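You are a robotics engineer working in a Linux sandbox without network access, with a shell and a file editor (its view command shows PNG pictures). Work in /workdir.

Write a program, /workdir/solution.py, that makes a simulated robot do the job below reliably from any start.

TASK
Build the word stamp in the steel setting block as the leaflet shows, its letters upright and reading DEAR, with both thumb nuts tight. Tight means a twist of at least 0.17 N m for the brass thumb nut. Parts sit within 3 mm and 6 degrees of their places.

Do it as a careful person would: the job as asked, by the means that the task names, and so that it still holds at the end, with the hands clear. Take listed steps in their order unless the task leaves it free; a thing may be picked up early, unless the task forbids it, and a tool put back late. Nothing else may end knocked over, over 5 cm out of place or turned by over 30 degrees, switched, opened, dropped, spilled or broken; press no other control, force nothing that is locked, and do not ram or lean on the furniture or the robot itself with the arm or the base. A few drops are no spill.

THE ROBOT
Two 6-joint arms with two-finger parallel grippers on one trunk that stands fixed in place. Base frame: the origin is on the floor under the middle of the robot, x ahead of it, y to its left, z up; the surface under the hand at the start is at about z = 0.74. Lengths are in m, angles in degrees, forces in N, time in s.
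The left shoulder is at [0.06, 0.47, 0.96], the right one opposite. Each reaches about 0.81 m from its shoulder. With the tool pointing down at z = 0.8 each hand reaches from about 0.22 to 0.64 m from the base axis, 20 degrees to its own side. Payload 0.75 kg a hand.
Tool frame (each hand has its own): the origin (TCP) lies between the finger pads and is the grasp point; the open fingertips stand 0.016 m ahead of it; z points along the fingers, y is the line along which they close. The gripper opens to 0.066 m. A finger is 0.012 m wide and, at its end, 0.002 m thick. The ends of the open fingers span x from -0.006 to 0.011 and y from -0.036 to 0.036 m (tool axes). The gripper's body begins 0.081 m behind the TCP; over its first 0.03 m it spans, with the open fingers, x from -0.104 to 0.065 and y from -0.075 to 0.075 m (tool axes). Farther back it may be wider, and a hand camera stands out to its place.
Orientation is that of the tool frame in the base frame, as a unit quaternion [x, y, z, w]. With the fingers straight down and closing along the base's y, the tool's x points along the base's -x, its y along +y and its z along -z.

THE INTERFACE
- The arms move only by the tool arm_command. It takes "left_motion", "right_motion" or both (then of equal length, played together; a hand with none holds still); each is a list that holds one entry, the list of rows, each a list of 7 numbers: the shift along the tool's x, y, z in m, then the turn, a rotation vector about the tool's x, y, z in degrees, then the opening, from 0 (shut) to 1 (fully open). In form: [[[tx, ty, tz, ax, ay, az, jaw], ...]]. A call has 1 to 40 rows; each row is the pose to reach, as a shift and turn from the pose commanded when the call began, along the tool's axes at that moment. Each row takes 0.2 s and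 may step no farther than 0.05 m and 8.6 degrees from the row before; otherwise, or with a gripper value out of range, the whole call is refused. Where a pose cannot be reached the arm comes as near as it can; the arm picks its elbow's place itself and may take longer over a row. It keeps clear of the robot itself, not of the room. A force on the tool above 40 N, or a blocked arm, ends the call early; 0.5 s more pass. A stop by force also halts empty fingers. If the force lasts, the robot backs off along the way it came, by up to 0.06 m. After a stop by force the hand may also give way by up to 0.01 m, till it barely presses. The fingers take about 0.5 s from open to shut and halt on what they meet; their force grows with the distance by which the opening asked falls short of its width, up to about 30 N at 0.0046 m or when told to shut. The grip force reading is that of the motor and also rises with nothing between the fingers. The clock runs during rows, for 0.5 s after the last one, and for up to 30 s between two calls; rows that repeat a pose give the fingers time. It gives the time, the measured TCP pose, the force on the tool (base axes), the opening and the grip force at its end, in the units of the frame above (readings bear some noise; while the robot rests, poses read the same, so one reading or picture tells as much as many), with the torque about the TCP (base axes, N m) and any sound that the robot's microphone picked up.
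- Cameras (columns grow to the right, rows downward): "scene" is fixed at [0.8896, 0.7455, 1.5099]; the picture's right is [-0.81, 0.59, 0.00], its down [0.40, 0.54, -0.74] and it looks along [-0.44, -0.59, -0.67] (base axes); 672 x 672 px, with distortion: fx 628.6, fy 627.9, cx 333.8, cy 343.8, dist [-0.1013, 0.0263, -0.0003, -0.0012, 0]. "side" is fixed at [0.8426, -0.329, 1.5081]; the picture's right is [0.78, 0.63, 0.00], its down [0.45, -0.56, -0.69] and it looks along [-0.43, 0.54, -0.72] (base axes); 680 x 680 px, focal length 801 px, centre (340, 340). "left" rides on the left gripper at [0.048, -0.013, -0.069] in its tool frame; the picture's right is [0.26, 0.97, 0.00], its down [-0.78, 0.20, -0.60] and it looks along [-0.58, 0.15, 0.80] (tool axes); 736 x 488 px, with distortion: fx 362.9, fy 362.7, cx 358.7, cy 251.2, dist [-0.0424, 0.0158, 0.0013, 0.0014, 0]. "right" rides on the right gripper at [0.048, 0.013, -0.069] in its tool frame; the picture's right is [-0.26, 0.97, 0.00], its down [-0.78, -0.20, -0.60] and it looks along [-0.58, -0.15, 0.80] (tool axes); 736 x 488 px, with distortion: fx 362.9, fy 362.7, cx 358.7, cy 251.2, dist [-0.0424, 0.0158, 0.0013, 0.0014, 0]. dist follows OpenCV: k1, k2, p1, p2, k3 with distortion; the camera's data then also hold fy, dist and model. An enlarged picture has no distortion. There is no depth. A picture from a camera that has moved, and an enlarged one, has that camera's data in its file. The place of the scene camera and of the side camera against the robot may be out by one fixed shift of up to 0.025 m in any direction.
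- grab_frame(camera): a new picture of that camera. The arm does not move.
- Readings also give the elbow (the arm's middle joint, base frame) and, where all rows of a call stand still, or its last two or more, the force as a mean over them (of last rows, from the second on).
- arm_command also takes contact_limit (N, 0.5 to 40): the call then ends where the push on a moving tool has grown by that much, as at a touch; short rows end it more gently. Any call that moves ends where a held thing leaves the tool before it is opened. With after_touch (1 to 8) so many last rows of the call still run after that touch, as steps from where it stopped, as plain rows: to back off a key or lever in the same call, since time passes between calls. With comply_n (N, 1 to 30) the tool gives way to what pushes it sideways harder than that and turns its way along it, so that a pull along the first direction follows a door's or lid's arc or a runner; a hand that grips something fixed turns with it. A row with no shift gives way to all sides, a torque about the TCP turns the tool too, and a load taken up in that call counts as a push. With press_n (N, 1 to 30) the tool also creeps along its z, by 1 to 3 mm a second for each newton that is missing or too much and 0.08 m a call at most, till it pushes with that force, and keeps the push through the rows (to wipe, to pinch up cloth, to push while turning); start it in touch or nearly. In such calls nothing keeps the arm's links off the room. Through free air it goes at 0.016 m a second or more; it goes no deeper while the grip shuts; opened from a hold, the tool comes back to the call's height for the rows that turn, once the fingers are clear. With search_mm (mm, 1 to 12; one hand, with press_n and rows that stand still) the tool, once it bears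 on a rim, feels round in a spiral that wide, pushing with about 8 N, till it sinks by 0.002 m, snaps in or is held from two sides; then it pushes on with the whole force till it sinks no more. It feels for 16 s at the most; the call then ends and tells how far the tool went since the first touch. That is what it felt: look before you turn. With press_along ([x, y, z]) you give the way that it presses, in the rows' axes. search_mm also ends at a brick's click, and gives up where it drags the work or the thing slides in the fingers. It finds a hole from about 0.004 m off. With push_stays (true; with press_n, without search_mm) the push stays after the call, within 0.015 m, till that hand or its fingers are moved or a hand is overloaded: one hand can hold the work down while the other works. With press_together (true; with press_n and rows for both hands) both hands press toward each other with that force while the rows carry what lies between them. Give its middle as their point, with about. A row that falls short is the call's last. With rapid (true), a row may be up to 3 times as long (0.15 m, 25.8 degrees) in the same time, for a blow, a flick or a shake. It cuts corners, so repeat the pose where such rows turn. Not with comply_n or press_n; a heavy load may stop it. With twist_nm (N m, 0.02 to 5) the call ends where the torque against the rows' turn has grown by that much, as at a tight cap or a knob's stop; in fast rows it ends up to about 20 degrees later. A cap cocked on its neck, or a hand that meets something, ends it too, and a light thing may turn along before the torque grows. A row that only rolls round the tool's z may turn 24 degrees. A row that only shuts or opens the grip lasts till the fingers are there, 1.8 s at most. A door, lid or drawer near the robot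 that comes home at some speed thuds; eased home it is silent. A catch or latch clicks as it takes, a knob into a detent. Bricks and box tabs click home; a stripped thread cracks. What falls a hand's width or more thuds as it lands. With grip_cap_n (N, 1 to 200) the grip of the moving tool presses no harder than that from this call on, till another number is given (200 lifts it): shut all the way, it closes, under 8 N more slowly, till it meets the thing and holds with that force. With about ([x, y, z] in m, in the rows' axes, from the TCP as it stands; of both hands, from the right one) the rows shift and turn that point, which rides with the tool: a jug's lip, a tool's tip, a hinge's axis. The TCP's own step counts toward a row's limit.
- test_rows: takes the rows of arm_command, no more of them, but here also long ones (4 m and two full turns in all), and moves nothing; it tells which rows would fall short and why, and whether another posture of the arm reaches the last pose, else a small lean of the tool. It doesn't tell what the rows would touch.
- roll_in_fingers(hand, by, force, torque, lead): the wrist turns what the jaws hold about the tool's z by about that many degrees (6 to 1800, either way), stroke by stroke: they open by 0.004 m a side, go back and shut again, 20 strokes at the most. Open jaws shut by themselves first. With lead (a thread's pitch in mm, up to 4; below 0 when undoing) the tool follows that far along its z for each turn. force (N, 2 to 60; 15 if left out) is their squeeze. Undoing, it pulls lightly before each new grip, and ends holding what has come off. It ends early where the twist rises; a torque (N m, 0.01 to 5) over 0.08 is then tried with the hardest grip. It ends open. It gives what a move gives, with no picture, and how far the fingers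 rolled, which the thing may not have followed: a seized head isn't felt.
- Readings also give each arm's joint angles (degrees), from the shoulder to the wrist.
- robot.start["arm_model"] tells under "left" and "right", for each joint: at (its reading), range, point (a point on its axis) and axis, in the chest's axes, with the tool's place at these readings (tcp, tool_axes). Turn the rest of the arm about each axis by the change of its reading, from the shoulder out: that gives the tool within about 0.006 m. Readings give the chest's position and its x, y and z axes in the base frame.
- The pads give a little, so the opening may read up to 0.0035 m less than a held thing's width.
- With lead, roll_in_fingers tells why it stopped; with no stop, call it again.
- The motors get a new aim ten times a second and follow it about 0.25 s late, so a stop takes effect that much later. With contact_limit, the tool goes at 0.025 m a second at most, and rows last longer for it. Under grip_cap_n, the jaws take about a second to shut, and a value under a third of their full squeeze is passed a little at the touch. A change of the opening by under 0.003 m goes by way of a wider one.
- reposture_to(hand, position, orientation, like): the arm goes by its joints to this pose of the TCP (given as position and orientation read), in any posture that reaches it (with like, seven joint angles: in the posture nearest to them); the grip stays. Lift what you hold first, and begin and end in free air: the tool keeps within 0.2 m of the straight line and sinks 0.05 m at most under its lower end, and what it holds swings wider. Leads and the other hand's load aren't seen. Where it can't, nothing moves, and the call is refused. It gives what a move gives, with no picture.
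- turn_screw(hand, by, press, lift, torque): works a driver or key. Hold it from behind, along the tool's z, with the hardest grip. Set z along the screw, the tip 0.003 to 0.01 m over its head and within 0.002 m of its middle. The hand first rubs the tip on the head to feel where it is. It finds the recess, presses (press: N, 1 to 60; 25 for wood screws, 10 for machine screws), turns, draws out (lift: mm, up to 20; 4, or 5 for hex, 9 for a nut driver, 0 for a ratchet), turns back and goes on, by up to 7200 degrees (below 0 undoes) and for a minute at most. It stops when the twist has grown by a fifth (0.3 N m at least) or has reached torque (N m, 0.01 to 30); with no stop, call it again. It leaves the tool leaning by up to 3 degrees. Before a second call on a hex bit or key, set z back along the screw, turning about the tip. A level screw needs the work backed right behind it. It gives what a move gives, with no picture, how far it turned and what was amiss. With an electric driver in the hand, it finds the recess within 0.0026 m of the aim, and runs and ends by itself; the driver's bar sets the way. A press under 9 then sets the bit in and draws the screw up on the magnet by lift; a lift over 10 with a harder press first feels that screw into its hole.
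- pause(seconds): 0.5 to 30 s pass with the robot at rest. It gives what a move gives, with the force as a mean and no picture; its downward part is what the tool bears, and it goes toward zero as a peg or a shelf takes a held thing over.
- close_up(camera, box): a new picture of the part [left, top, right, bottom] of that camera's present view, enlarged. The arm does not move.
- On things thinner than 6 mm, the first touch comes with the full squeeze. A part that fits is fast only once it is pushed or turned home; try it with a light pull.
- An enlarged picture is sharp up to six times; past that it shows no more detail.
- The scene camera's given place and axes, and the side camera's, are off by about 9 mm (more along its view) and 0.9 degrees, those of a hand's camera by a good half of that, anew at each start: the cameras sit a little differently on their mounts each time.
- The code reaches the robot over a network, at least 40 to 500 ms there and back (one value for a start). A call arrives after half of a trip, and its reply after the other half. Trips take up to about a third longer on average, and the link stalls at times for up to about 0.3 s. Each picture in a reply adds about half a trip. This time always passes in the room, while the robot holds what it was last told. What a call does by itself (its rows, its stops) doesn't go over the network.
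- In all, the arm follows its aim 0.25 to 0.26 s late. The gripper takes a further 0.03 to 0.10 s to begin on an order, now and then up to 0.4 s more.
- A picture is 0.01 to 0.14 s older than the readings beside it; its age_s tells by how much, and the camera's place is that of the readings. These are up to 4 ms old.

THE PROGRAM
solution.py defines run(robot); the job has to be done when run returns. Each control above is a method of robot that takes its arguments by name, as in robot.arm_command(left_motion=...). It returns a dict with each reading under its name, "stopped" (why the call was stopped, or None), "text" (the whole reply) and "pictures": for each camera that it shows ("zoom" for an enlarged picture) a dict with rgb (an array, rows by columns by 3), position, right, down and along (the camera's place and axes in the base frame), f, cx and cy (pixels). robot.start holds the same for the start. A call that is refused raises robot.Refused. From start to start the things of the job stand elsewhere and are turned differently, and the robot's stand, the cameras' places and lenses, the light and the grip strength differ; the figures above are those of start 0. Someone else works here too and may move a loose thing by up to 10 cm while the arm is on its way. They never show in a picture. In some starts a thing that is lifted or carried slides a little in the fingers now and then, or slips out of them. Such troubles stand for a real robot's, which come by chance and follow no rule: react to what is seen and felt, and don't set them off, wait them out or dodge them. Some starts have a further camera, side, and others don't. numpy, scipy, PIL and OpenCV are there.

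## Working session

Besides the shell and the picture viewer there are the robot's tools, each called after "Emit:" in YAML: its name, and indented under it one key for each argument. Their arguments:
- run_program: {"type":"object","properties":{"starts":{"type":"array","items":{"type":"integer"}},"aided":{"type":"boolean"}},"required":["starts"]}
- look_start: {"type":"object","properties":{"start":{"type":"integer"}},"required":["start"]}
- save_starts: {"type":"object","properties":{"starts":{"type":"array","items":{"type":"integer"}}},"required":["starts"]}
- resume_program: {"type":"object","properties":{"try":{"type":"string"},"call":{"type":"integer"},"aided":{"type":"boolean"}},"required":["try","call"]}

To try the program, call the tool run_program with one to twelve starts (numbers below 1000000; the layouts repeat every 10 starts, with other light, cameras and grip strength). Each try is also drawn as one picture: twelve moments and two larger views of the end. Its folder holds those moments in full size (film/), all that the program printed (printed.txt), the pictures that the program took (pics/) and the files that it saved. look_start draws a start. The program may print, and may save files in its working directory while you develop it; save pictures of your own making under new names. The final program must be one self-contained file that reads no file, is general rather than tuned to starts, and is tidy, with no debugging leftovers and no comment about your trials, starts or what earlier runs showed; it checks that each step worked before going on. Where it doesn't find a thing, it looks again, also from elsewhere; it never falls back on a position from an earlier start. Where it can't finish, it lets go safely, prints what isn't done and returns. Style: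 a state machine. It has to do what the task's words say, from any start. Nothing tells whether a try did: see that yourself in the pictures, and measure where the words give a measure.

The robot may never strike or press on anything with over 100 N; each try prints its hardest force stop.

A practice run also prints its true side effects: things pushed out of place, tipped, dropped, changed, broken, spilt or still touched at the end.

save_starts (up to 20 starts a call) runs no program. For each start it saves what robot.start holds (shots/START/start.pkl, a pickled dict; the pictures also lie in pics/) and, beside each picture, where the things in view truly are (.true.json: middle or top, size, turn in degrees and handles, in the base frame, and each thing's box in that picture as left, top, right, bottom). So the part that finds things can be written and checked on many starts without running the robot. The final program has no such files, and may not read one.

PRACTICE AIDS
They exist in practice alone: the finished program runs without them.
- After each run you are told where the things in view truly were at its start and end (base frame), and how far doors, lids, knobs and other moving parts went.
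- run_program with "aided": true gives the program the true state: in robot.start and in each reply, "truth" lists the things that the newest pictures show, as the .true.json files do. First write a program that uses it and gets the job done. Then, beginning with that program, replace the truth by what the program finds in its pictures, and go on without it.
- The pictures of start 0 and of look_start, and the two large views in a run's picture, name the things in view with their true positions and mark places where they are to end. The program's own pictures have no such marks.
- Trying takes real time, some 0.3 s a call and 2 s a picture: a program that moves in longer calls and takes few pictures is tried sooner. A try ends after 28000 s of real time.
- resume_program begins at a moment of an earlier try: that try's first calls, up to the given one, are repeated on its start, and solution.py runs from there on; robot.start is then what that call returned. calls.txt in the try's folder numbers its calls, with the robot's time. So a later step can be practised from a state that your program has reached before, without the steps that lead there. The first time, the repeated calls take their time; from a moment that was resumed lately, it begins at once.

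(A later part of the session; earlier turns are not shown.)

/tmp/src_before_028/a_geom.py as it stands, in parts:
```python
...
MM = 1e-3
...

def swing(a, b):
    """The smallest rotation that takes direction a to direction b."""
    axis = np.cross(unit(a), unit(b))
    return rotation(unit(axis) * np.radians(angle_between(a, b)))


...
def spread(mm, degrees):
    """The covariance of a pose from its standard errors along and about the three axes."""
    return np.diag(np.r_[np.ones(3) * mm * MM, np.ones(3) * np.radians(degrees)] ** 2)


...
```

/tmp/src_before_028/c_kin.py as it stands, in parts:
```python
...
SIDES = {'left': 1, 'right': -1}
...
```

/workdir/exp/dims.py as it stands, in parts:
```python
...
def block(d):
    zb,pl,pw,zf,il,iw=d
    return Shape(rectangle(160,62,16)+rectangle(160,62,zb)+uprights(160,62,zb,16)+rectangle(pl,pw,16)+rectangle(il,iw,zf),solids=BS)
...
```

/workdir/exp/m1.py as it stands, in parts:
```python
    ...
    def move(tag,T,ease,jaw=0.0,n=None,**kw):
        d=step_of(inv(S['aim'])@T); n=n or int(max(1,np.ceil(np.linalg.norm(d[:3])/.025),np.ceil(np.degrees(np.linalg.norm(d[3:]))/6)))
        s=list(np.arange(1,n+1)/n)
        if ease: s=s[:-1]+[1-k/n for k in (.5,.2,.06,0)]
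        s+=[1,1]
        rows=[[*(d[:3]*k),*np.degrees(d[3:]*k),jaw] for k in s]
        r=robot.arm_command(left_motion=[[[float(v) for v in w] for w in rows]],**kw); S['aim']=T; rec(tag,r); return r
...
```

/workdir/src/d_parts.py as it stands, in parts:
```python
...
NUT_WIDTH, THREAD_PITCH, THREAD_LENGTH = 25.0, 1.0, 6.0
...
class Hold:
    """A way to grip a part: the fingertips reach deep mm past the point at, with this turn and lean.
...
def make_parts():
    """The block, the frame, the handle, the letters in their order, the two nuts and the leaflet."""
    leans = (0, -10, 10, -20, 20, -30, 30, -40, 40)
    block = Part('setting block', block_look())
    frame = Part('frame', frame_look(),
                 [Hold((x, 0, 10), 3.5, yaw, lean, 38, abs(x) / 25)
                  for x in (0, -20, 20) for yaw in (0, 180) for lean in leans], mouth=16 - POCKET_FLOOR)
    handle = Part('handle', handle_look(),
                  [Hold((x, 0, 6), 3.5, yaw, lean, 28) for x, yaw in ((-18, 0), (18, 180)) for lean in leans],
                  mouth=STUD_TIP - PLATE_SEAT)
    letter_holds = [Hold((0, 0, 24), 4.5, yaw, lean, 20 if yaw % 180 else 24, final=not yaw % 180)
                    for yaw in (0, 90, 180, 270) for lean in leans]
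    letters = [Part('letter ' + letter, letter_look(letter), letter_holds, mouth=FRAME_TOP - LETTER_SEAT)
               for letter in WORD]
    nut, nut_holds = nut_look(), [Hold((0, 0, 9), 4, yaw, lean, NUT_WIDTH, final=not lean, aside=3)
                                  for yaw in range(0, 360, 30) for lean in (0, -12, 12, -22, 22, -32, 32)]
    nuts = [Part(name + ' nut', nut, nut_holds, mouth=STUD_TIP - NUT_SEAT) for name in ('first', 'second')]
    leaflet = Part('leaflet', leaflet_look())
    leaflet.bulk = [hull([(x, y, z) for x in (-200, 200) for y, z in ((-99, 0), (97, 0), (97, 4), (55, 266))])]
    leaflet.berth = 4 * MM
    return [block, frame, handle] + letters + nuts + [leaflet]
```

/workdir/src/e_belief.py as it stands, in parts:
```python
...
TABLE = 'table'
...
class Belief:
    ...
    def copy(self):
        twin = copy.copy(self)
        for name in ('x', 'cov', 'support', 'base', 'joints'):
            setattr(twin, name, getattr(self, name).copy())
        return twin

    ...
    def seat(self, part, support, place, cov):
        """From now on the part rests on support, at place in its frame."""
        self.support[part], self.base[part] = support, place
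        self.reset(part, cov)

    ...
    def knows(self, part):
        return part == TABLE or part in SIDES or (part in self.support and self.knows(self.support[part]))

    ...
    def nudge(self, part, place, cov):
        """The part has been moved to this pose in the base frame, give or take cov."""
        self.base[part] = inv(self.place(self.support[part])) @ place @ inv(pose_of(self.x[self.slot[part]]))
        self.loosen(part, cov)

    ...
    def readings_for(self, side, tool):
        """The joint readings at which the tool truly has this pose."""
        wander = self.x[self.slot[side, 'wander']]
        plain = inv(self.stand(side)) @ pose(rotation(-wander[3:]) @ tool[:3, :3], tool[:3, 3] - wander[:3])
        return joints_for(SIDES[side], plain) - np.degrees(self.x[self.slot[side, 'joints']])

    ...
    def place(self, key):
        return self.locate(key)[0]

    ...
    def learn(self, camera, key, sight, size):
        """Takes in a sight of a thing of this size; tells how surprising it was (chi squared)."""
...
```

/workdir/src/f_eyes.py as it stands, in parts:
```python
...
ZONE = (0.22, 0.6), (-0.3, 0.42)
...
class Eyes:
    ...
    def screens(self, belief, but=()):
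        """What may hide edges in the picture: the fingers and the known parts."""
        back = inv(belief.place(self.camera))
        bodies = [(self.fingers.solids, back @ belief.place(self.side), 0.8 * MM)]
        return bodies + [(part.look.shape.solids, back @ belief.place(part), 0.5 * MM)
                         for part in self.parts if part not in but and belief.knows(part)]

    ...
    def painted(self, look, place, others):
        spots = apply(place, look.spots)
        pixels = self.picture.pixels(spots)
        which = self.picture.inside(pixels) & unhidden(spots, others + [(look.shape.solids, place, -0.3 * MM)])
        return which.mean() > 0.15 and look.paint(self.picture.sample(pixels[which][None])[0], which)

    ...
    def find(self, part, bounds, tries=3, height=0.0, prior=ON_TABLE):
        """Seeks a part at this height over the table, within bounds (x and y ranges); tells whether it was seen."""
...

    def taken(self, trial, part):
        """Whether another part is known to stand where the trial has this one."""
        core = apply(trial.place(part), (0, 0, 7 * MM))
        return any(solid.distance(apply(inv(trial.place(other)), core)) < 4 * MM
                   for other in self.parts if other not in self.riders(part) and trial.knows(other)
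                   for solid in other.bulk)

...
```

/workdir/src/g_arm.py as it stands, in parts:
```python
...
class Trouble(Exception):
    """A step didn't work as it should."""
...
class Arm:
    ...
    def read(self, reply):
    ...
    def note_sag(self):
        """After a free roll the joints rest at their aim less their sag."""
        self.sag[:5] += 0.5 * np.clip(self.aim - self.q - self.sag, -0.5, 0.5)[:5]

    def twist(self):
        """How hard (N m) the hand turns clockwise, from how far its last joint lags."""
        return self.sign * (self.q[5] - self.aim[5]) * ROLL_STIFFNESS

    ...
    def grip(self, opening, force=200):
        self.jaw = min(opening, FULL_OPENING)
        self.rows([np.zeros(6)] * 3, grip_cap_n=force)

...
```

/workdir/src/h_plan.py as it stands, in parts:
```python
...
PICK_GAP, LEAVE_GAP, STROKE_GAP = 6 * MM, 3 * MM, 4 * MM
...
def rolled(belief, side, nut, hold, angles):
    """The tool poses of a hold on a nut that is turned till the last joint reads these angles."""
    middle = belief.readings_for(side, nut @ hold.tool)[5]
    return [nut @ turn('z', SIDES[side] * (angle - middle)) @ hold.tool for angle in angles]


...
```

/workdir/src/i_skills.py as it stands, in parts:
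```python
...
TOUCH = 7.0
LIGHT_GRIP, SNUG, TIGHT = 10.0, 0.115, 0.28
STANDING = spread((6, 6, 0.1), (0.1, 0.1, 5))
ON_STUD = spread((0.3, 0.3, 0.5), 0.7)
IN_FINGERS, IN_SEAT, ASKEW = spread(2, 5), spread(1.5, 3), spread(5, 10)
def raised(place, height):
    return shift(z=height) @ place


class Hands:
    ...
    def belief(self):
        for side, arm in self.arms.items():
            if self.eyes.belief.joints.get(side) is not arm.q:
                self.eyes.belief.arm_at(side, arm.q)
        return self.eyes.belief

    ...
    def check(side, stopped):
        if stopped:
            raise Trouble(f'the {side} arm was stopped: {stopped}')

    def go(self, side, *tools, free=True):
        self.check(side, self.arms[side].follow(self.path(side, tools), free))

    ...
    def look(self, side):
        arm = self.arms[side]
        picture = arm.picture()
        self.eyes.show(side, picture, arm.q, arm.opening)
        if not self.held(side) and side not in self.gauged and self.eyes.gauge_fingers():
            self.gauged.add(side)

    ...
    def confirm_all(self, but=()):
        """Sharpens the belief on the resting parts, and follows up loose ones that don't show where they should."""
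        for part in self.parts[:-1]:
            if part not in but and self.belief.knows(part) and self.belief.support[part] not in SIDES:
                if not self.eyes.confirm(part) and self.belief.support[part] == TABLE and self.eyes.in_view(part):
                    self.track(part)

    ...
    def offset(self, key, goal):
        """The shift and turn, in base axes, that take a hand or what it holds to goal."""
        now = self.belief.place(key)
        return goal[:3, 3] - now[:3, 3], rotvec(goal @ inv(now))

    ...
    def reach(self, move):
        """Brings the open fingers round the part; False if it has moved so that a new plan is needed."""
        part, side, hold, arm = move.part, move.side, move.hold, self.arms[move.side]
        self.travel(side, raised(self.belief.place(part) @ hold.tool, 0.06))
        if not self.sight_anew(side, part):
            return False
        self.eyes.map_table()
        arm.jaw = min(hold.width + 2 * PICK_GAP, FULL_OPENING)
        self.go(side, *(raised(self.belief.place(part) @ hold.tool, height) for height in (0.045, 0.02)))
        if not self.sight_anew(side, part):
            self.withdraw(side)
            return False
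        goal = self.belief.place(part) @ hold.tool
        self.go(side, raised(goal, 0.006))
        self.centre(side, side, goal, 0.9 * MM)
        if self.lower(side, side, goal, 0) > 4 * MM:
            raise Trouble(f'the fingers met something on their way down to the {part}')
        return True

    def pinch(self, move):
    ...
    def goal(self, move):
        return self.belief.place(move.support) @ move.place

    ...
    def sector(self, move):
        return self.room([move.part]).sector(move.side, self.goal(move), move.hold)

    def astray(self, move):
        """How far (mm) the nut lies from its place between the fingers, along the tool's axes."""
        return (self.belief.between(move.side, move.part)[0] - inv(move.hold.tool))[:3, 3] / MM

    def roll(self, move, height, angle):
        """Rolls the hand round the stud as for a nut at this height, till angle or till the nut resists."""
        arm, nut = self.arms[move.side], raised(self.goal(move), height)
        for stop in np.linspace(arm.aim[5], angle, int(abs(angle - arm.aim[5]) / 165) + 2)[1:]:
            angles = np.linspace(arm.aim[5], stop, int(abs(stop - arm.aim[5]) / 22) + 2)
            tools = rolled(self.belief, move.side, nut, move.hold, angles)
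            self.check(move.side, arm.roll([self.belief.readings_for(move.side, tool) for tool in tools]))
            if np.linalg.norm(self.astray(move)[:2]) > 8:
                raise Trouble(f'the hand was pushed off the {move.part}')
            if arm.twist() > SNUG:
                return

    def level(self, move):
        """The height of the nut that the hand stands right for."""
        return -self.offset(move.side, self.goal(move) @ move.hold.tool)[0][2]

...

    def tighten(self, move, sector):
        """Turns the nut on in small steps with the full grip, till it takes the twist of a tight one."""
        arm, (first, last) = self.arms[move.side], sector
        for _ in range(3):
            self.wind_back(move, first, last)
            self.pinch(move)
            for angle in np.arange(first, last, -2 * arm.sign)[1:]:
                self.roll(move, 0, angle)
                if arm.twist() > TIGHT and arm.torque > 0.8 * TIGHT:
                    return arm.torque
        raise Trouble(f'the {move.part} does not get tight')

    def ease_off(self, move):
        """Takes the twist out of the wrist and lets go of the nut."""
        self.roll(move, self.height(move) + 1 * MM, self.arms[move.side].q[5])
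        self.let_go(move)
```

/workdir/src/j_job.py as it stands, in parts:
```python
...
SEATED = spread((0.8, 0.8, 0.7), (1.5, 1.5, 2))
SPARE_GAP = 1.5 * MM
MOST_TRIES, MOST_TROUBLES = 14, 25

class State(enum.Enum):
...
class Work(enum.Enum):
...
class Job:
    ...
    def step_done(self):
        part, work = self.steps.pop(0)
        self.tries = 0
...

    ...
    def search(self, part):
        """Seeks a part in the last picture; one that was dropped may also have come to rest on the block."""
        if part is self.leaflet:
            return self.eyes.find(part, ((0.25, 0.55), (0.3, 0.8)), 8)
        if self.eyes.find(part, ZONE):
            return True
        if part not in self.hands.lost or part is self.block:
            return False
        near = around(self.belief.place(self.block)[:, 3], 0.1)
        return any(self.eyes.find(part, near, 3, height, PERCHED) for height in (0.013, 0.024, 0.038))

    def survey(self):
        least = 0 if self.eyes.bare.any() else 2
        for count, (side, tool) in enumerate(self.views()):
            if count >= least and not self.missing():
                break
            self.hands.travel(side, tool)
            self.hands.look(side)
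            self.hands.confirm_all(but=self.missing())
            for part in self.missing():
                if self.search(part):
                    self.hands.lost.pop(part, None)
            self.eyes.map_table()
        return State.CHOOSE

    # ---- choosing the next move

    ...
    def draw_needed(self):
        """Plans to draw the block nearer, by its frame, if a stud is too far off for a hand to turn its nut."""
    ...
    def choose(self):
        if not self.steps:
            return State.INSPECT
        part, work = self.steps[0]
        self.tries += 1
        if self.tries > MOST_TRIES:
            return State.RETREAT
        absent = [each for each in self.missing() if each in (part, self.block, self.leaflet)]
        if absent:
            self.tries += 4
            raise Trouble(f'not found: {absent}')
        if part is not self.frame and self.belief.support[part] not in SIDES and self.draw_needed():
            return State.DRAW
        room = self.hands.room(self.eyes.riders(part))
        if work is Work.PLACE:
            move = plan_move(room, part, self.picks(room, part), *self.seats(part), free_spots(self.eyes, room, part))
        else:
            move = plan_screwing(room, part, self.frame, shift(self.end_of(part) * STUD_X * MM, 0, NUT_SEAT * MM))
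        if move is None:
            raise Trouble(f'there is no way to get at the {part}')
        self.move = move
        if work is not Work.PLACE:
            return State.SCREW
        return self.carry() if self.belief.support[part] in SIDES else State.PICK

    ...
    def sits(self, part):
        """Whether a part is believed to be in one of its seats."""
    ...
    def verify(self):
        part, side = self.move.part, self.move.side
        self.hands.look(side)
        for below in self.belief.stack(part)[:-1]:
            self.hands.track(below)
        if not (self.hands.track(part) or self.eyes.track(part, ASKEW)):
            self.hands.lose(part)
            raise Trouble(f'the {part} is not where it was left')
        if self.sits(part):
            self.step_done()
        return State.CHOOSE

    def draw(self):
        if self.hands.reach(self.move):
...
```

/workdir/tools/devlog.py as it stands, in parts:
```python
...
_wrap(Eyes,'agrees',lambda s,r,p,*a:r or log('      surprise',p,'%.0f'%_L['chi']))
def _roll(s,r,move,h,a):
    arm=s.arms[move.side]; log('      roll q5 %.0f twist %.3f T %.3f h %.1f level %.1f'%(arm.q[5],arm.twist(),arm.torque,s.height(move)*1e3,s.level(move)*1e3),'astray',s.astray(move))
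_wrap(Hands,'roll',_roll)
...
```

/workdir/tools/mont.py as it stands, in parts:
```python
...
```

View /tmp/m.png

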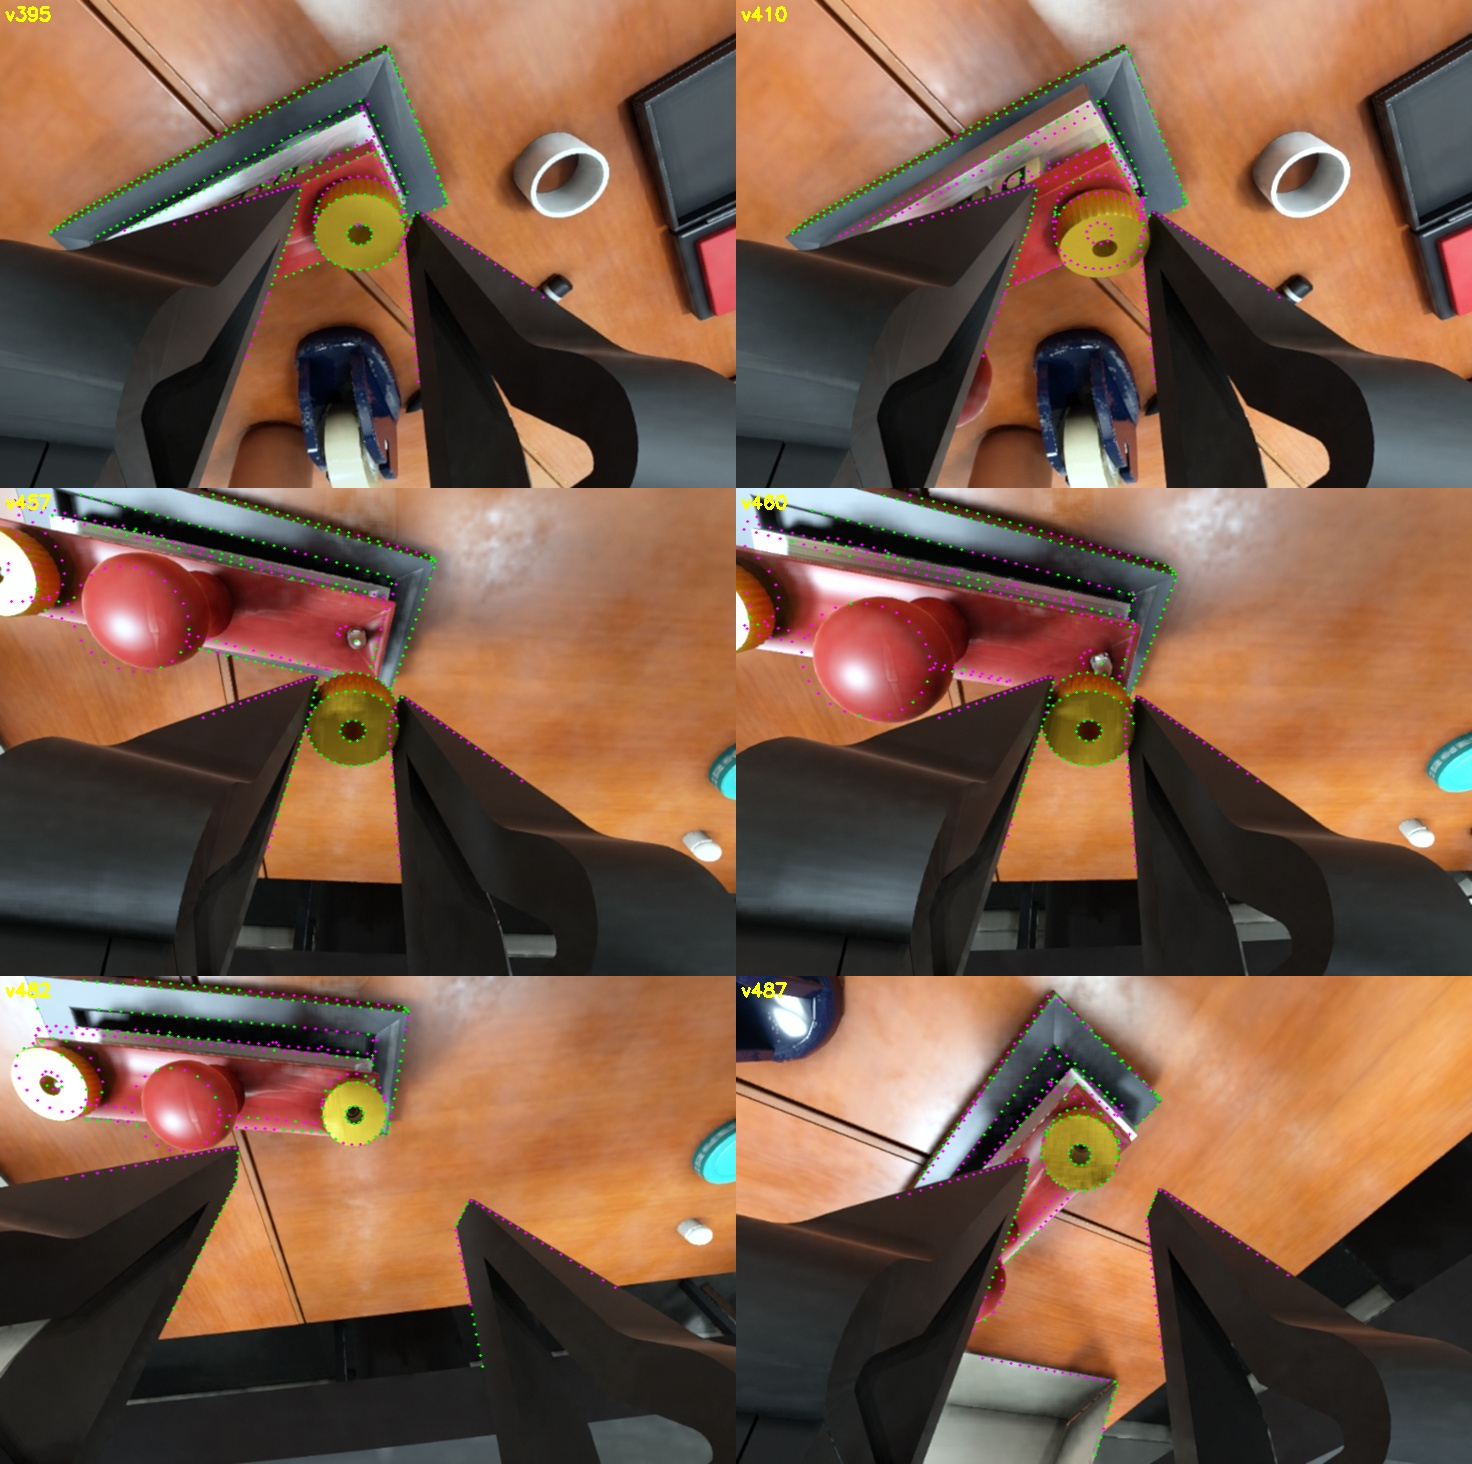

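```bash
cd /workdir && awk '/look v375/,/look v410/' runs/032_start30/log.txt | cut -c1-150
```

```text
  look v375 left
      wound h 4.18 handle frame [ 0.56 -0.01 29.1  -0.24  0.42  0.06] block [482.4  107.21  78.78]
   #376 t720 l arm_ xyz [491.  156.9 814.5] F [-4.74  3.35  0.29] w 24.3 g 8 
   #377 t722 l arm_ xyz [488.3 158.5 808.9] F [ 5.52 -4.08  1.99] w 24.3 g 9 
      roll q5 -154 twist 0.068 T 0.021 h 4.2 level -0.8 astray [-2.42  0.02 -4.96]
   #378 t723 l arm_ xyz [488.  158.7 808.8] F [ 1.99 -1.46 -0.13] w 33.5 g 0 
   #379 t726 l arm_ xyz [490.3 155.3 815.6] F [-3.62  2.43  0.95] w 33.5 g 0 
      roll q5 -15 twist 0.009 T -0.019 h 3.8 level 5.9 astray [0.26 0.75 2.19]
  look v380 left
      wound h 3.74 handle frame [ 0.56 -0.02 29.1  -0.24  0.4   0.06] block [482.39 107.21  78.78]
   #381 t729 l arm_ xyz [491.4 156.3 815.4] F [-2.39  1.87  1.48] w 23.8 g 8 
   #382 t732 l arm_ xyz [488.3 158.3 811.5] F [ 2.74 -1.92  3.22] w 23.8 g 8 
      roll q5 -154 twist 0.051 T 0.046 h 3.7 level 1.9 astray [-2.53 -0.15 -1.84]
   #383 t733 l arm_ xyz [488.1 158.4 811.4] F [ 1.18 -0.93  0.05] w 32.8 g 0 
   #384 t736 l arm_ xyz [491.4 155.9 813.8] F [-4.43  3.79  1.09] w 32.8 g 0 
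      roll q5 -15 twist 0.007 T 0.007 h 3.4 level 4.1 astray [ 0.47 -0.51  0.86]
  look v385 left
      wound h 3.51 handle frame [ 0.56 -0.02 29.1  -0.23  0.39  0.06] block [482.4  107.22  78.79]
   #386 t738 l arm_ xyz [491.9 156.2 813.7] F [-5.33  3.56  0.72] w 24.5 g 8 
   #387 t741 l arm_ xyz [487.9 158.6 807.3] F [ 3.82 -2.55  0.31] w 23.8 g 9 
      roll q5 -154 twist 0.032 T 0.026 h 3.5 level -2.4 astray [-1.96  0.14 -5.89]
   #388 t742 l arm_ xyz [486.4 159.6 806.1] F [ 3.02 -1.99 -0.66] w 32.9 g 0 
   #389 t745 l arm_ xyz [490.8 155.4 814.1] F [-5.03  3.4   0.75] w 32.9 g 0 
      roll q5 -15 twist 0.002 T 0.006 h 3.1 level 4.4 astray [0.53 0.25 1.36]
  look v390 left
      wound h 2.96 handle frame [ 0.56 -0.02 29.09 -0.24  0.38  0.06] block [482.41 107.24  78.79]
   #391 t748 l arm_ xyz [491.7 156.2 814. ] F [-1.58  1.2   1.47] w 24.4 g 9 
   #392 t750 l arm_ xyz [487.5 159.3 808.2] F [ 3.3  -1.97  1.67] w 23.8 g 10 
      roll q5 -155 twist 0.019 T 0.036 h 3.0 level -1.4 astray [-1.47  0.64 -4.36]
   #393 t751 l arm_ xyz [487.3 159.5 808.1] F [ 1.77 -1.13 -0.55] w 32.7 g 0 
   #394 t754 l arm_ xyz [490.7 156.3 813.6] F [-3.37  2.11  0.87] w 32.7 g 0 
      roll q5 -15 twist -0.012 T 0.001 h 2.6 level 3.9 astray [-0.24 -0.16  1.42]
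  look v395 left
      wound h 2.67 handle frame [ 0.56 -0.02 29.11 -0.22  0.39  0.07] block [482.41 107.25  78.8 ]
   #396 t757 l arm_ xyz [491.2 156.6 813.5] F [-4.88  3.4   1.13] w 24.4 g 9 
   #397 t759 l arm_ xyz [487.1 159.  806.4] F [ 3.07 -1.9   0.62] w 24.3 g 8 
      roll q5 -154 twist 0.063 T 0.026 h 2.7 level -3.3 astray [-1.09  0.36 -5.94]
   #398 t761 l arm_ xyz [486.6 159.3 805.9] F [ 3.31 -2.51  0.5 ] w 33.4 g 0 
   #399 t763 l arm_ xyz [491.1 155.4 812.7] F [-4.2   2.81  0.58] w 33.4 g 0 
      roll q5 -15 twist 0.002 T 0.057 h 2.3 level 3.0 astray [0.64 0.1  0.81]
  look v400 left
     sight first nut NO 0.28/1.00 moved [ 0.35 -0.09  0.13  0.01  0.05 -0.01]
      wound h 2.28 handle frame [ 0.56 -0.02 29.11 -0.21  0.38  0.07] block [482.4  107.26  78.81]
   #401 t766 l arm_ xyz [492.2 156.9 812.7] F [-1.71  1.45  0.92] w 24.7 g 9 
   #402 t769 l arm_ xyz [490.3 157.9 809.4] F [ 6.67 -4.2   2.92] w 23.7 g 8 
      roll q5 -154 twist 0.068 T 0.077 h 2.3 level -0.3 astray [-4.64 -0.21 -2.53]
   #403 t771 l arm_ xyz [491.1 159.2 809.4] F [ 1.59 -0.99 -0.01] w 32.8 g 0 
   #404 t773 l arm_ xyz [490.1 155.7 812.7] F [-3.62  2.81  1.05] w 32.8 g 0 
      roll q5 -15 twist -0.019 T 0.009 h 1.9 level 3.0 astray [-0.12  0.63  1.18]
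  look v405 left
     sight first nut NO 0.26/1.00 moved [ 0.13 -0.15  0.4   0.01  0.01 -0.01]
      wound h 1.89 handle frame [ 0.56 -0.02 29.11 -0.21  0.38  0.07] block [482.4  107.27  78.81]
   #406 t776 l arm_ xyz [491.8 157.3 812.9] F [-1.39  1.67  1.61] w 24.5 g 8 
   #407 t779 l arm_ xyz [490.5 158.2 809.3] F [ 5.7  -3.4   3.04] w 24.0 g 8 
      roll q5 -154 twist 0.072 T 0.027 h 1.9 level -0.4 astray [-4.76  0.11 -2.23]
   #408 t781 l arm_ xyz [491.4 159.2 809.6] F [ 1.68 -1.03  0.52] w 32.7 g 0 
   #409 t784 l arm_ xyz [490.4 154.8 812.1] F [-4.45  3.    0.72] w 32.7 g 0 
      roll q5 -15 twist -0.025 T -0.003 h 1.5 level 2.4 astray [0.59 0.97 1.01]
  look v410 left
```

```bash
cd /workdir && R=runs/032_start30; python tools/mont.py /tmp/m.png 2 1 $R/v501.jpg $R/v515.jpg $R/v417.jpg $R/v504.jpg; sed -n 1,225p src/b_vision.py
```

```text
# ---------------------------------------------------------------- pictures and edge fitting

class Picture:
    """One picture with its lens. Points are given in the camera's own frame."""

    def __init__(self, data):
        self.rgb = np.asarray(data['rgb'], np.float32)
        self.height, self.width = self.rgb.shape[:2]
        self.f = np.array([data['f'], data.get('fy', data['f'])], float)
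        self.centre = np.array([data['cx'], data['cy']], float) - 0.5
        self.dist = np.array(data.get('dist', np.zeros(5)), float)
        axes = np.array([data['right'], data['down'], data['along']], float).T
        self.given = pose(Rotation.from_matrix(axes).as_matrix(), data['position'])
        self.smooth = cv2.GaussianBlur(self.rgb, (0, 0), 0.6)

    def pixels(self, points):
        depth = np.maximum(points[..., 2], 1e-4)
        x, y = points[..., 0] / depth, points[..., 1] / depth
        k1, k2, p1, p2, k3 = self.dist.tolist()
        r2 = np.minimum(x * x + y * y, 2.5)
        gain = 1 + r2 * (k1 + r2 * (k2 + r2 * k3))
        u = x * gain + 2 * p1 * x * y + p2 * (r2 + 2 * x * x)
        v = y * gain + 2 * p2 * x * y + p1 * (r2 + 2 * y * y)
        return np.stack([u, v], axis=-1) * self.f + self.centre

    def rays(self, pixels):
        lens = np.array([[self.f[0], 0, self.centre[0]], [0, self.f[1], self.centre[1]], [0, 0, 1]])
        flat = cv2.undistortPoints(np.asarray(pixels, float).reshape(-1, 1, 2), lens, self.dist)[:, 0]
        return np.c_[flat, np.ones(len(flat))]

    def inside(self, pixels, margin=3):
        u, v = pixels[..., 0], pixels[..., 1]
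        return (u > margin) & (u < self.width - 1 - margin) & (v > margin) & (v < self.height - 1 - margin)

    def sample(self, pixels, image=None):
        grid = np.asarray(pixels, np.float32)
        flat = grid.reshape(grid.shape[0], -1, 2)
        image = self.smooth if image is None else image
        out = cv2.remap(image, flat, None, cv2.INTER_LINEAR, borderMode=cv2.BORDER_REPLICATE)
        return out.reshape(grid.shape[:-1] + image.shape[2:])


def directions(image, blur):
    """For each pixel the direction of its edge as a doubled angle, of length 1 on a clear edge."""
    soft = cv2.GaussianBlur(image, (0, 0), max(0.6, blur / 2))
    add = np.ones((1, 3))
    gain = (max(1.0, blur / 1.5) / 4 / (25 + 0.12 * cv2.transform(soft, add))) ** 2
    gx, gy = cv2.Sobel(soft, -1, 1, 0), cv2.Sobel(soft, -1, 0, 1)
    xx, yy, xy = (cv2.transform(a * b, add) * gain for a, b in ((gx, gx), (gy, gy), (gx, gy)))
    total = xx + yy + 0.04
    return cv2.GaussianBlur(cv2.merge([(xx - yy) / total, 2 * xy / total]), (0, 0), blur)


def doubled(along):
    """The doubled angle of the normal to edges that run along these directions."""
    t = unit(along)
    return np.c_[t[:, 1] ** 2 - t[:, 0] ** 2, -2 * t[:, 0] * t[:, 1]]


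def unhidden(points, bodies):
    """Which points (camera frame) are behind none of bodies: (solids, pose in the camera, margin)."""
    seen = points[:, 2] > 0.01
    for solids, place, margin in bodies:
        back = inv(place)
        local = apply(back, points)
        for solid in solids:
            seen &= ~solid.hides(back[:3, 3], local, margin)
    return seen


class Edges:
    """The visible edge pieces of a shape at a guessed pose, and the steps in the picture near each."""

    def __init__(self, picture, shape, place, others, reach, piece_px=11):
        self.picture = picture
        eye = inv(place)[:3, 3]
        length = np.clip(piece_px * np.linalg.norm(eye - (0, 0, 0.015)) / picture.f[0], 1.5 * MM, 8 * MM)
        self.length = length
        middles, spans = shape.pieces(eye, length)
        facing = unhidden(apply(place, middles), [(shape.solids, place, -0.3 * MM)])
        self.possible = facing.sum()
        ends = [apply(place, middles + k * spans) for k in (-1, 1)]
        first, last = picture.pixels(ends[0]), picture.pixels(ends[1])
        keep = picture.inside(first) & picture.inside(last) & (np.linalg.norm(last - first, axis=1) > 1.5)
        keep &= facing & unhidden(ends[0], others) & unhidden(ends[1], others)
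        self.index = np.flatnonzero(keep)
        self.points = middles[keep]
        self.count = len(self.points)
        if not self.count:
            return
        self.origin = picture.pixels(apply(place, self.points))
        self.half = half = (last - first)[keep] / 2
        self.normal = unit(half[:, ::-1] * (1, -1))
        self.offsets = np.arange(-reach, reach + 0.25, 0.5)
        wide = np.arange(-reach - 1, reach + 1.25, 0.5)
        grid = (self.origin[:, None, None] + wide[None, :, None, None] * self.normal[:, None, None]
                + np.linspace(-1, 1, 7)[None, None, :, None] * half[:, None, None])
        profile = picture.sample(grid).mean(axis=2)
        step = np.linalg.norm(profile[:, 4:] - profile[:, :-4], axis=2)
        self.step = step / (25 + 0.35 * (profile[:, 4:] + profile[:, :-4]).mean(axis=2) / 2)
        middle, before, after = self.step[:, 1:-1], self.step[:, :-2], self.step[:, 2:]
        peak = (middle > before) & (middle >= after) & (middle > 0.08)
        self.strength = np.where(peak, middle / (middle + 0.35), 0)
        bend = np.minimum(before - 2 * middle + after, -1e-6)
        self.peaks = self.offsets[1:-1] + 0.5 * np.clip(0.5 * (before - after) / bend, -1, 1)

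    def moved(self, points):
        """How far along their normals the pieces lie from where they were sought (camera frame)."""
        return ((self.picture.pixels(points) - self.origin) * self.normal).sum(axis=-1)

    def rates(self, place):
        """Pixels along the normals for each of the six small moves of the shape in its own frame."""
        now = self.moved(apply(place, self.points))
        return np.stack([(self.moved(apply(place @ pose_of(d), self.points)) - now) / 1e-5
                         for d in np.eye(6) * 1e-5], axis=1), now

    def match(self, now, sigma):
        """For each piece the way to the likeliest step in the picture, and its weight."""
        gap = self.peaks - now[:, None]
        score = self.strength / (1 + (gap / sigma) ** 2) ** 2
        best = score.argmax(axis=1)
        rows = np.arange(self.count)
        return gap[rows, best], score[rows, best]


def hunt(picture, shape, place, cov, others):
    """The pose near place whose edges lie best on the picture's, from a cloud of tries that shrinks."""
    edges = Edges(picture, shape, place, others, 2, piece_px=9)
    if edges.count < 8:
        return place
    pick = np.linspace(0, edges.count - 1, min(edges.count, 140)).astype(int)
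    points, normals, origin = edges.points[pick], doubled(edges.half[pick]), edges.origin[pick]
    root = np.linalg.cholesky(cov)
    levers = np.array([((d[:3] + np.cross(d[3:], points)) @ place[:3, :3].T).ravel() for d in np.eye(6)])

    def project(tries):
        moved = (tries @ root.T @ levers).reshape(len(tries), -1, 3) + apply(place, points)
        return picture.pixels(moved.astype(np.float32))

    random = np.random.default_rng(0)
    tries = np.vstack([np.zeros(6), random.standard_normal((3000, 6)) * 1.3])
    scatter = np.sqrt(((project(tries[:100]) - origin) ** 2).sum(axis=2).mean())
    width = 1.3
    while scatter > 2.5:
        field = directions(picture.rgb, min(max(1.0, scatter / 6), 6.0))
        pixels = project(tries)
        found = picture.sample(pixels, field) * picture.inside(pixels)[..., None]
        score = found.reshape(len(tries), -1) @ normals.ravel() / len(points)
        best = tries[np.argsort(0.002 * (tries ** 2).sum(axis=1) - score)[:30]]
        scatter, width = scatter / 2.2, width / 2.2
        tries = np.vstack([best, np.repeat(best, 50, axis=0) + random.standard_normal((1500, 6)) * width])
    return place @ pose_of(root @ tries[0])


class Sight:
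    """The pose of a shape in a picture, fitted to its edges from start under a prior (place, cov).

    score is the share of its visible edges that were found, share how much of it is in view. The
    picture alone asks for the move d from self.place that makes d'.info.d / 2 - pull.d smallest.
    """

    def __init__(self, picture, shape, place, cov, start, others):
        self.place, self.score, self.share, self.count = start, 0.0, 0.0, 0
        firmness = np.linalg.inv(cov)
        for reach, sigma in ((9, 3.5), (6, 2.0), (4, 1.0), (3, 0.8)):
            edges = Edges(picture, shape, self.place, others, reach)
            if edges.count < 8:
                return
            rates, now = edges.rates(self.place)
            off, move = step_of(inv(place) @ self.place), np.zeros(6)
            for _ in range(5):
                gap, weight = edges.match(now + rates @ move, sigma)
                self.info = rates.T @ (rates * weight[:, None]) * 3
                ask = rates.T @ (weight * gap) * 3 - firmness @ (off + move)
                move += np.linalg.solve(self.info + firmness, ask)
            self.place = self.place @ pose_of(move)
        self.pull = firmness @ (off + move)
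        self.score = np.mean((np.abs(gap) < 1.2) & (weight > 0.1))
        self.count, self.share = edges.count, edges.count / edges.possible


def scan(picture, look, table, bounds, others, keep):
    """Likely poses (camera frame) of a part that stands on the plane table, within bounds of it.

    The picture is laid flat at the height of the part's face, and the face's edges are tried there.
    """
    middles, spans = look.shape.pieces(np.array([0.0, 0.0, 1.0]), look.grain * MM)
    flat = (np.abs(middles[:, 2] - look.face * MM) < 1.5 * MM) & (spans[:, 2] == 0)
    grain = look.grain * MM
    middles, spans = middles[flat, :2] / grain, spans[flat, :2]
    half = int(np.linalg.norm(middles, axis=1).max()) + 2
    xs, ys = (np.arange(low - half * grain, high + half * grain, grain) for low, high in bounds)
    grid = apply(table, np.dstack([*np.meshgrid(xs, ys), np.full((len(ys), len(xs)), look.face * MM)]))
    pixels = picture.pixels(grid)
    seen = picture.inside(pixels) & (grid[..., 2] > 0.4 * np.linalg.norm(grid, axis=2))
    sparse = grid[::4, ::4]
    free = unhidden(sparse.reshape(-1, 3), others).reshape(sparse.shape[:2]).astype(np.uint8)
    seen &= cv2.resize(cv2.erode(free, None), None, fx=4, fy=4)[:len(ys), :len(xs)] > 0
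    if not seen.any():
        return []
    rows, columns = np.nonzero(seen)
    top, left = max(rows.min() - 2 * half, 0), max(columns.min() - 2 * half, 0)
    crop = np.s_[top:rows.max() + 2 * half + 1, left:columns.max() + 2 * half + 1]
    shrink = grain * picture.f[0] / np.median(np.linalg.norm(grid[seen], axis=1))
    source = cv2.GaussianBlur(picture.rgb, (0, 0), max(0.3, 0.4 * shrink))
    field = directions(picture.sample(pixels[crop], source), 0.8) * seen[crop][..., None]
    best = best_yaw = None
    for yaw in look.yaws:
        rot = turn('z', yaw)[:2, :2]
        cells = np.rint(middles @ rot.T).astype(int) + half
        stencil = np.zeros((2 * half + 1, 2 * half + 1, 2), np.float32)
        np.add.at(stencil, (cells[:, 1], cells[:, 0]), doubled(spans @ rot.T))
        response = cv2.matchTemplate(field, stencil, cv2.TM_CCORR) / len(cells)
        if best is None:
            best, best_yaw = response, np.zeros(response.shape)
        best_yaw[response > best] = yaw
        best = np.maximum(best, response)
    found = []
    while len(found) < keep and best.max() > look.faintest:
        row, column = np.unravel_index(best.argmax(), best.shape)
        found.append(table @ shift(xs[left + column + half], ys[top + row + half]) @ turn('z', best_yaw[row, column]))
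        cv2.circle(best, (int(column), int(row)), int(0.012 / grain), 0, -1)
    return found
```

View /tmp/m.png

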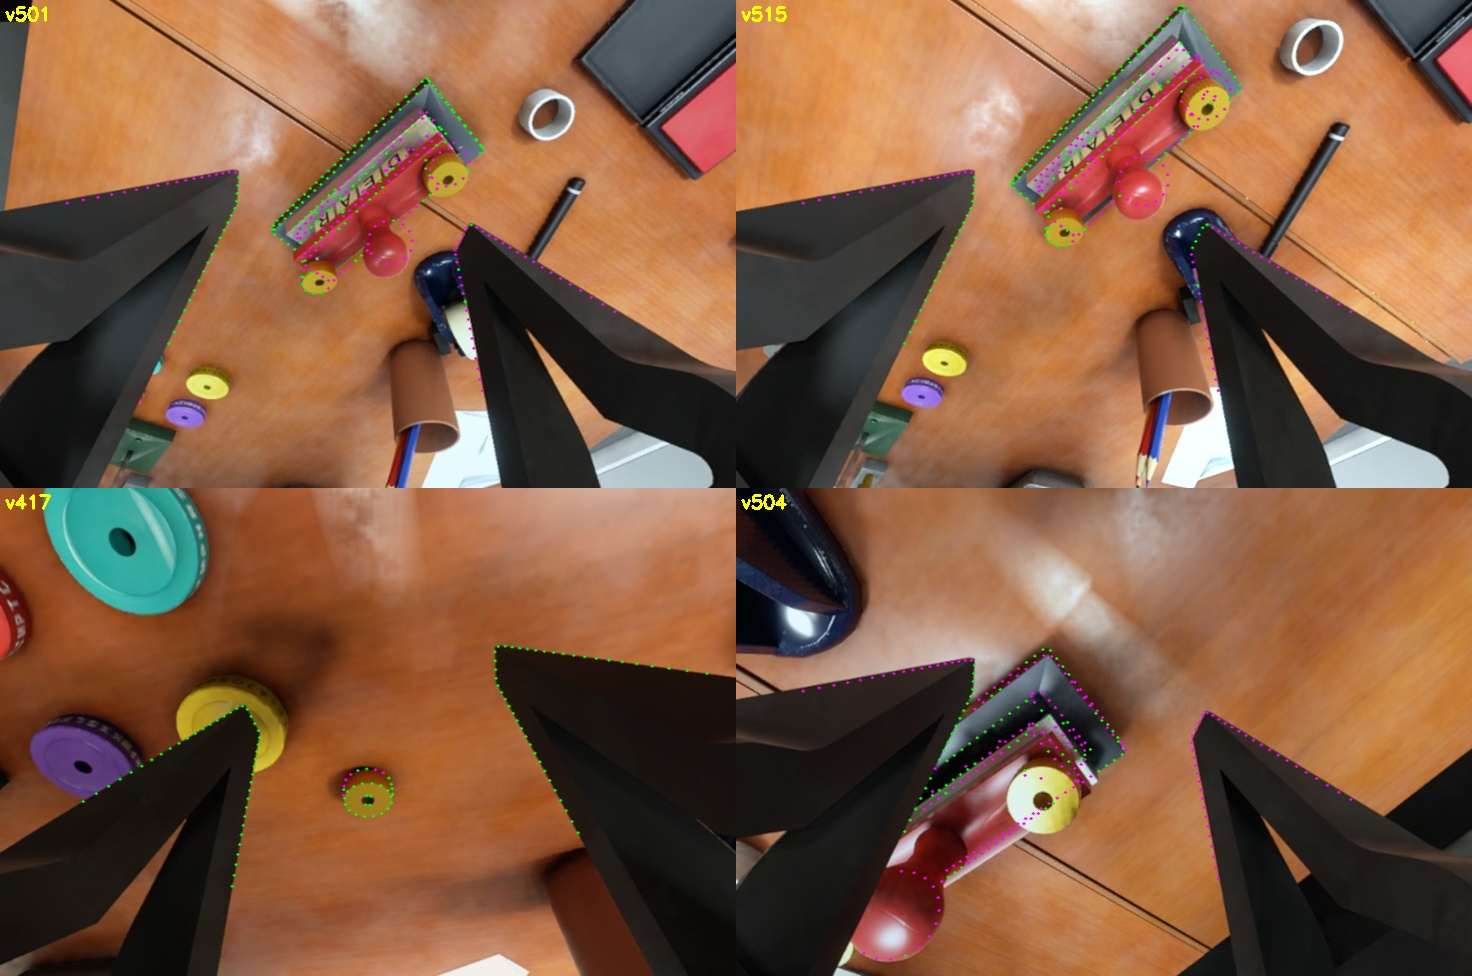

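```bash
cd /workdir && cat > tools/ed.py <<'E'
def sub(f,a,b):
    f='/workdir/src/'+f if '/' not in f else f
    s=open(f).read(); assert s.count(a)==1,(f,s.count(a),a); open(f,'w').write(s.replace(a,b))
def cut(f,a,b,new):
    """replace from the start of a to the start of b"""
    f='/workdir/src/'+f if '/' not in f else f
    s=open(f).read(); i=s.index(a); j=s.index(b,i) if b else len(s); open(f,'w').write(s[:i]+new+s[j:])
E
python - <<'E'
exec(open('/workdir/tools/ed.py').read())
sub('d_parts.py',"Hold((0, 0, 9), 4, yaw, lean, NUT_WIDTH, final=not lean, aside=3)","Hold((0, 0, 9), 2.2, yaw, lean, NUT_WIDTH, final=not lean, aside=1.7)")
f='i_skills.py'
sub(f,'''        if self.lower(side, side, goal, 0) > 4 * MM:
            raise Trouble(f'the fingers met something on their way down to the {part}')
''','''        self.lower(side, side, goal, 0)
        if np.abs(self.offset(side, goal)[0]).max() > 4.5 * MM:
            raise Trouble(f'the fingers do not get down to the {part}')
''')
cut(f,'    def roll(self, move, height, angle):','    def tighten(self','''    def roll(self, move, height, angle, span=165):
        """Rolls the hand round the stud as for a nut at this height, span at a time, till angle or a stop."""
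        arm, nut = self.arms[move.side], raised(self.goal(move), height)
        for stop in np.linspace(arm.aim[5], angle, int(abs(angle - arm.aim[5]) / span) + 2)[1:]:
            angles = np.linspace(arm.aim[5], stop, int(abs(stop - arm.aim[5]) / 22) + 2)
            tools = rolled(self.belief, move.side, nut, move.hold, angles)
            self.check(move.side, arm.roll([self.belief.readings_for(move.side, tool) for tool in tools]))
            if np.linalg.norm(self.astray(move)[:2]) > 8:
                raise Trouble(f'the hand was pushed off the {move.part}')
            if arm.twist() > SNUG:
                return

    def stroke(self, move, angle, push=0.0):
        """Turns the nut on with a light grip; it goes down its thread as far as the plate lets it."""
        arm, height = self.arms[move.side], self.height(move)
        arm.grip(0, LIGHT_GRIP)
        before = arm.q[5]
        self.roll(move, height - push, angle, 165 if height > SPARE_GAP else 60)
        turns = abs(arm.q[5] - before) / 360
        lower = min(turns * THREAD_PITCH * MM, height)
        self.belief.nudge(move.part, raised(self.belief.place(move.part), -lower), spread((0, 0, 0.3 * turns), 0))

    def wind_back(self, move, first, last):
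        """Opens the fingers a little and brings them round the nut to where a stroke begins."""
        arm = self.arms[move.side]
        arm.grip(move.hold.width + 2 * STROKE_GAP)
        for _ in range(4):
            self.roll(move, self.height(move) + 0.5 * MM, first)
            arm.note_sag()
            self.look(move.side)
            self.confirm_all()
            x, y, z = self.astray(move)
            if -1.8 < x < 3 and abs(y) < 2.5 and -3 < z < 2.8:
                return
            self.roll(move, self.height(move) + 0.5 * MM, first + np.clip(last - first, -80, 80))
        raise Trouble(f'the fingers do not come to rest round the {move.part}')

    def start_thread(self, move):
        """Turns the held nut on the end of its thread, so that it takes, and lets go."""
        self.belief.seat(move.part, move.support, raised(move.place, THREAD_LENGTH * MM), ON_STUD)
        self.stroke(move, self.sector(move)[1], push=2 * MM)
        self.ease_off(move)

    def run_down(self, move, sector, gap):
        """Spins the nut down, to this gap over the plate or till the fingers slip on it."""
        arm, (first, last) = self.arms[move.side], sector
        for _ in range(int(360 * (THREAD_LENGTH / THREAD_PITCH + 3) / (abs(last - first) + 10)) + 1):
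            left = 360 * (self.height(move) - gap) / (THREAD_PITCH * MM)
            if left < 90:
                return
            self.wind_back(move, first, last)
            self.stroke(move, first + np.clip(last - first, -left, left))
            if arm.twist() > SNUG:
                return
        raise Trouble(f'the {move.part} does not come down')

''')
sub(f,"LIGHT_GRIP, SNUG, TIGHT = 10.0, 0.115, 0.28\n","LIGHT_GRIP, SNUG, TIGHT = 10.0, 0.115, 0.28\nSPARE_GAP = 1.5 * MM\n")
sub('j_job.py',"SPARE_GAP = 1.5 * MM\n","")
sub(f,"self.roll(move, self.height(move) + 1 * MM, self.arms[move.side].q[5])","self.roll(move, self.height(move), self.arms[move.side].q[5])")
cut('a_geom.py','def swing(a, b):','def ',"") if False else None
sub('j_job.py','''        """Seeks a part in the last picture; one that was dropped may also have come to rest on the block."""
        if part is self.leaflet:
            return self.eyes.find(part, ((0.25, 0.55), (0.3, 0.8)), 8)
        if self.eyes.find(part, ZONE):
            return True
''','''        """Seeks a part in the last picture; one that was lost may also have come to rest in its seat or on the block."""
        if part is self.leaflet:
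            return self.eyes.find(part, ((0.25, 0.55), (0.3, 0.8)), 8)
        if self.move and self.move.part is part and self.move.support != TABLE and self.belief.knows(self.move.support):
            if self.eyes.find_at(part, self.move.support, self.move.place, ASKEW):
                return True
        if self.eyes.find(part, ZONE):
            return True
''')
sub('f_eyes.py','''    def taken(self, trial, part):''','''    def find_at(self, part, support, place, prior):
        """Seeks a part near this place on a support; tells whether it was seen."""
        trial = self.belief.copy()
        trial.seat(part, support, place, prior)
        sight = self.sight(trial, part, spread(0, 0), least=0.5)
        if sight and sight.score > 0.7:
            trial.learn(self.camera, part, sight, part.look.size)
            self.belief = trial
        return self.belief is trial

    def taken(self, trial, part):''')
sub('/workdir/tools/devlog.py',"'h %.1f level %.1f'"[1:-1]+"'%(arm.q[5],arm.twist(),arm.torque,s.height(move)*1e3,s.level(move)*1e3)","h %.1f'%(arm.q[5],arm.twist(),arm.torque,s.height(move)*1e3)")
sub('/workdir/tools/devlog.py',"def _roll(s,r,move,h,a):","def _roll(s,r,move,*a):")
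E
sed -n 55,80p src/a_geom.py; grep -n "self.level\|def level" src/*.py
```

```text
def yaw_of(t):
    return np.degrees(np.arctan2(t[1, 0] - t[0, 1], t[0, 0] + t[1, 1]))


def angle_between(a, b):
    return np.degrees(np.arccos(np.clip(unit(a) @ unit(b), -1, 1)))


def swing(a, b):
    """The smallest rotation that takes direction a to direction b."""
    axis = np.cross(unit(a), unit(b))
    return rotation(unit(axis) * np.radians(angle_between(a, b)))


def step_of(t):
    """A pose as six numbers: shift and rotation vector."""
    return np.r_[t[:3, 3], rotvec(t)]


def pose_of(step):
    return pose(rotation(step[3:]), step[:3])


def adjoint(t):
```

```bash
cd /workdir && python - <<'E'
exec(open('/workdir/tools/ed.py').read())
cut('a_geom.py','def swing(a, b):','def step_of',"")
sub('f_eyes.py',"        if sight and sight.score > 0.7:\n","        if sight and sight.score > 0.7 and self.painted(part.look, sight.place, self.screens(trial, [part])):\n")
sub('j_job.py','''        if part is not self.frame and self.belief.support[part] not in SIDES and self.draw_needed():
''','''        if work is Work.PLACE and self.belief.support[part] in self.parts and self.sits(part):
            self.step_done()
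            return State.CHOOSE
        if part is not self.frame and self.belief.support[part] not in SIDES and self.draw_needed():
''')
sub('j_job.py','''        if self.sits(part):
            self.step_done()
        return State.CHOOSE

    def draw''','''        return State.CHOOSE

    def draw''')
E
python tools/build.py z tools/devlog.py
```

```text
2147 lines
```

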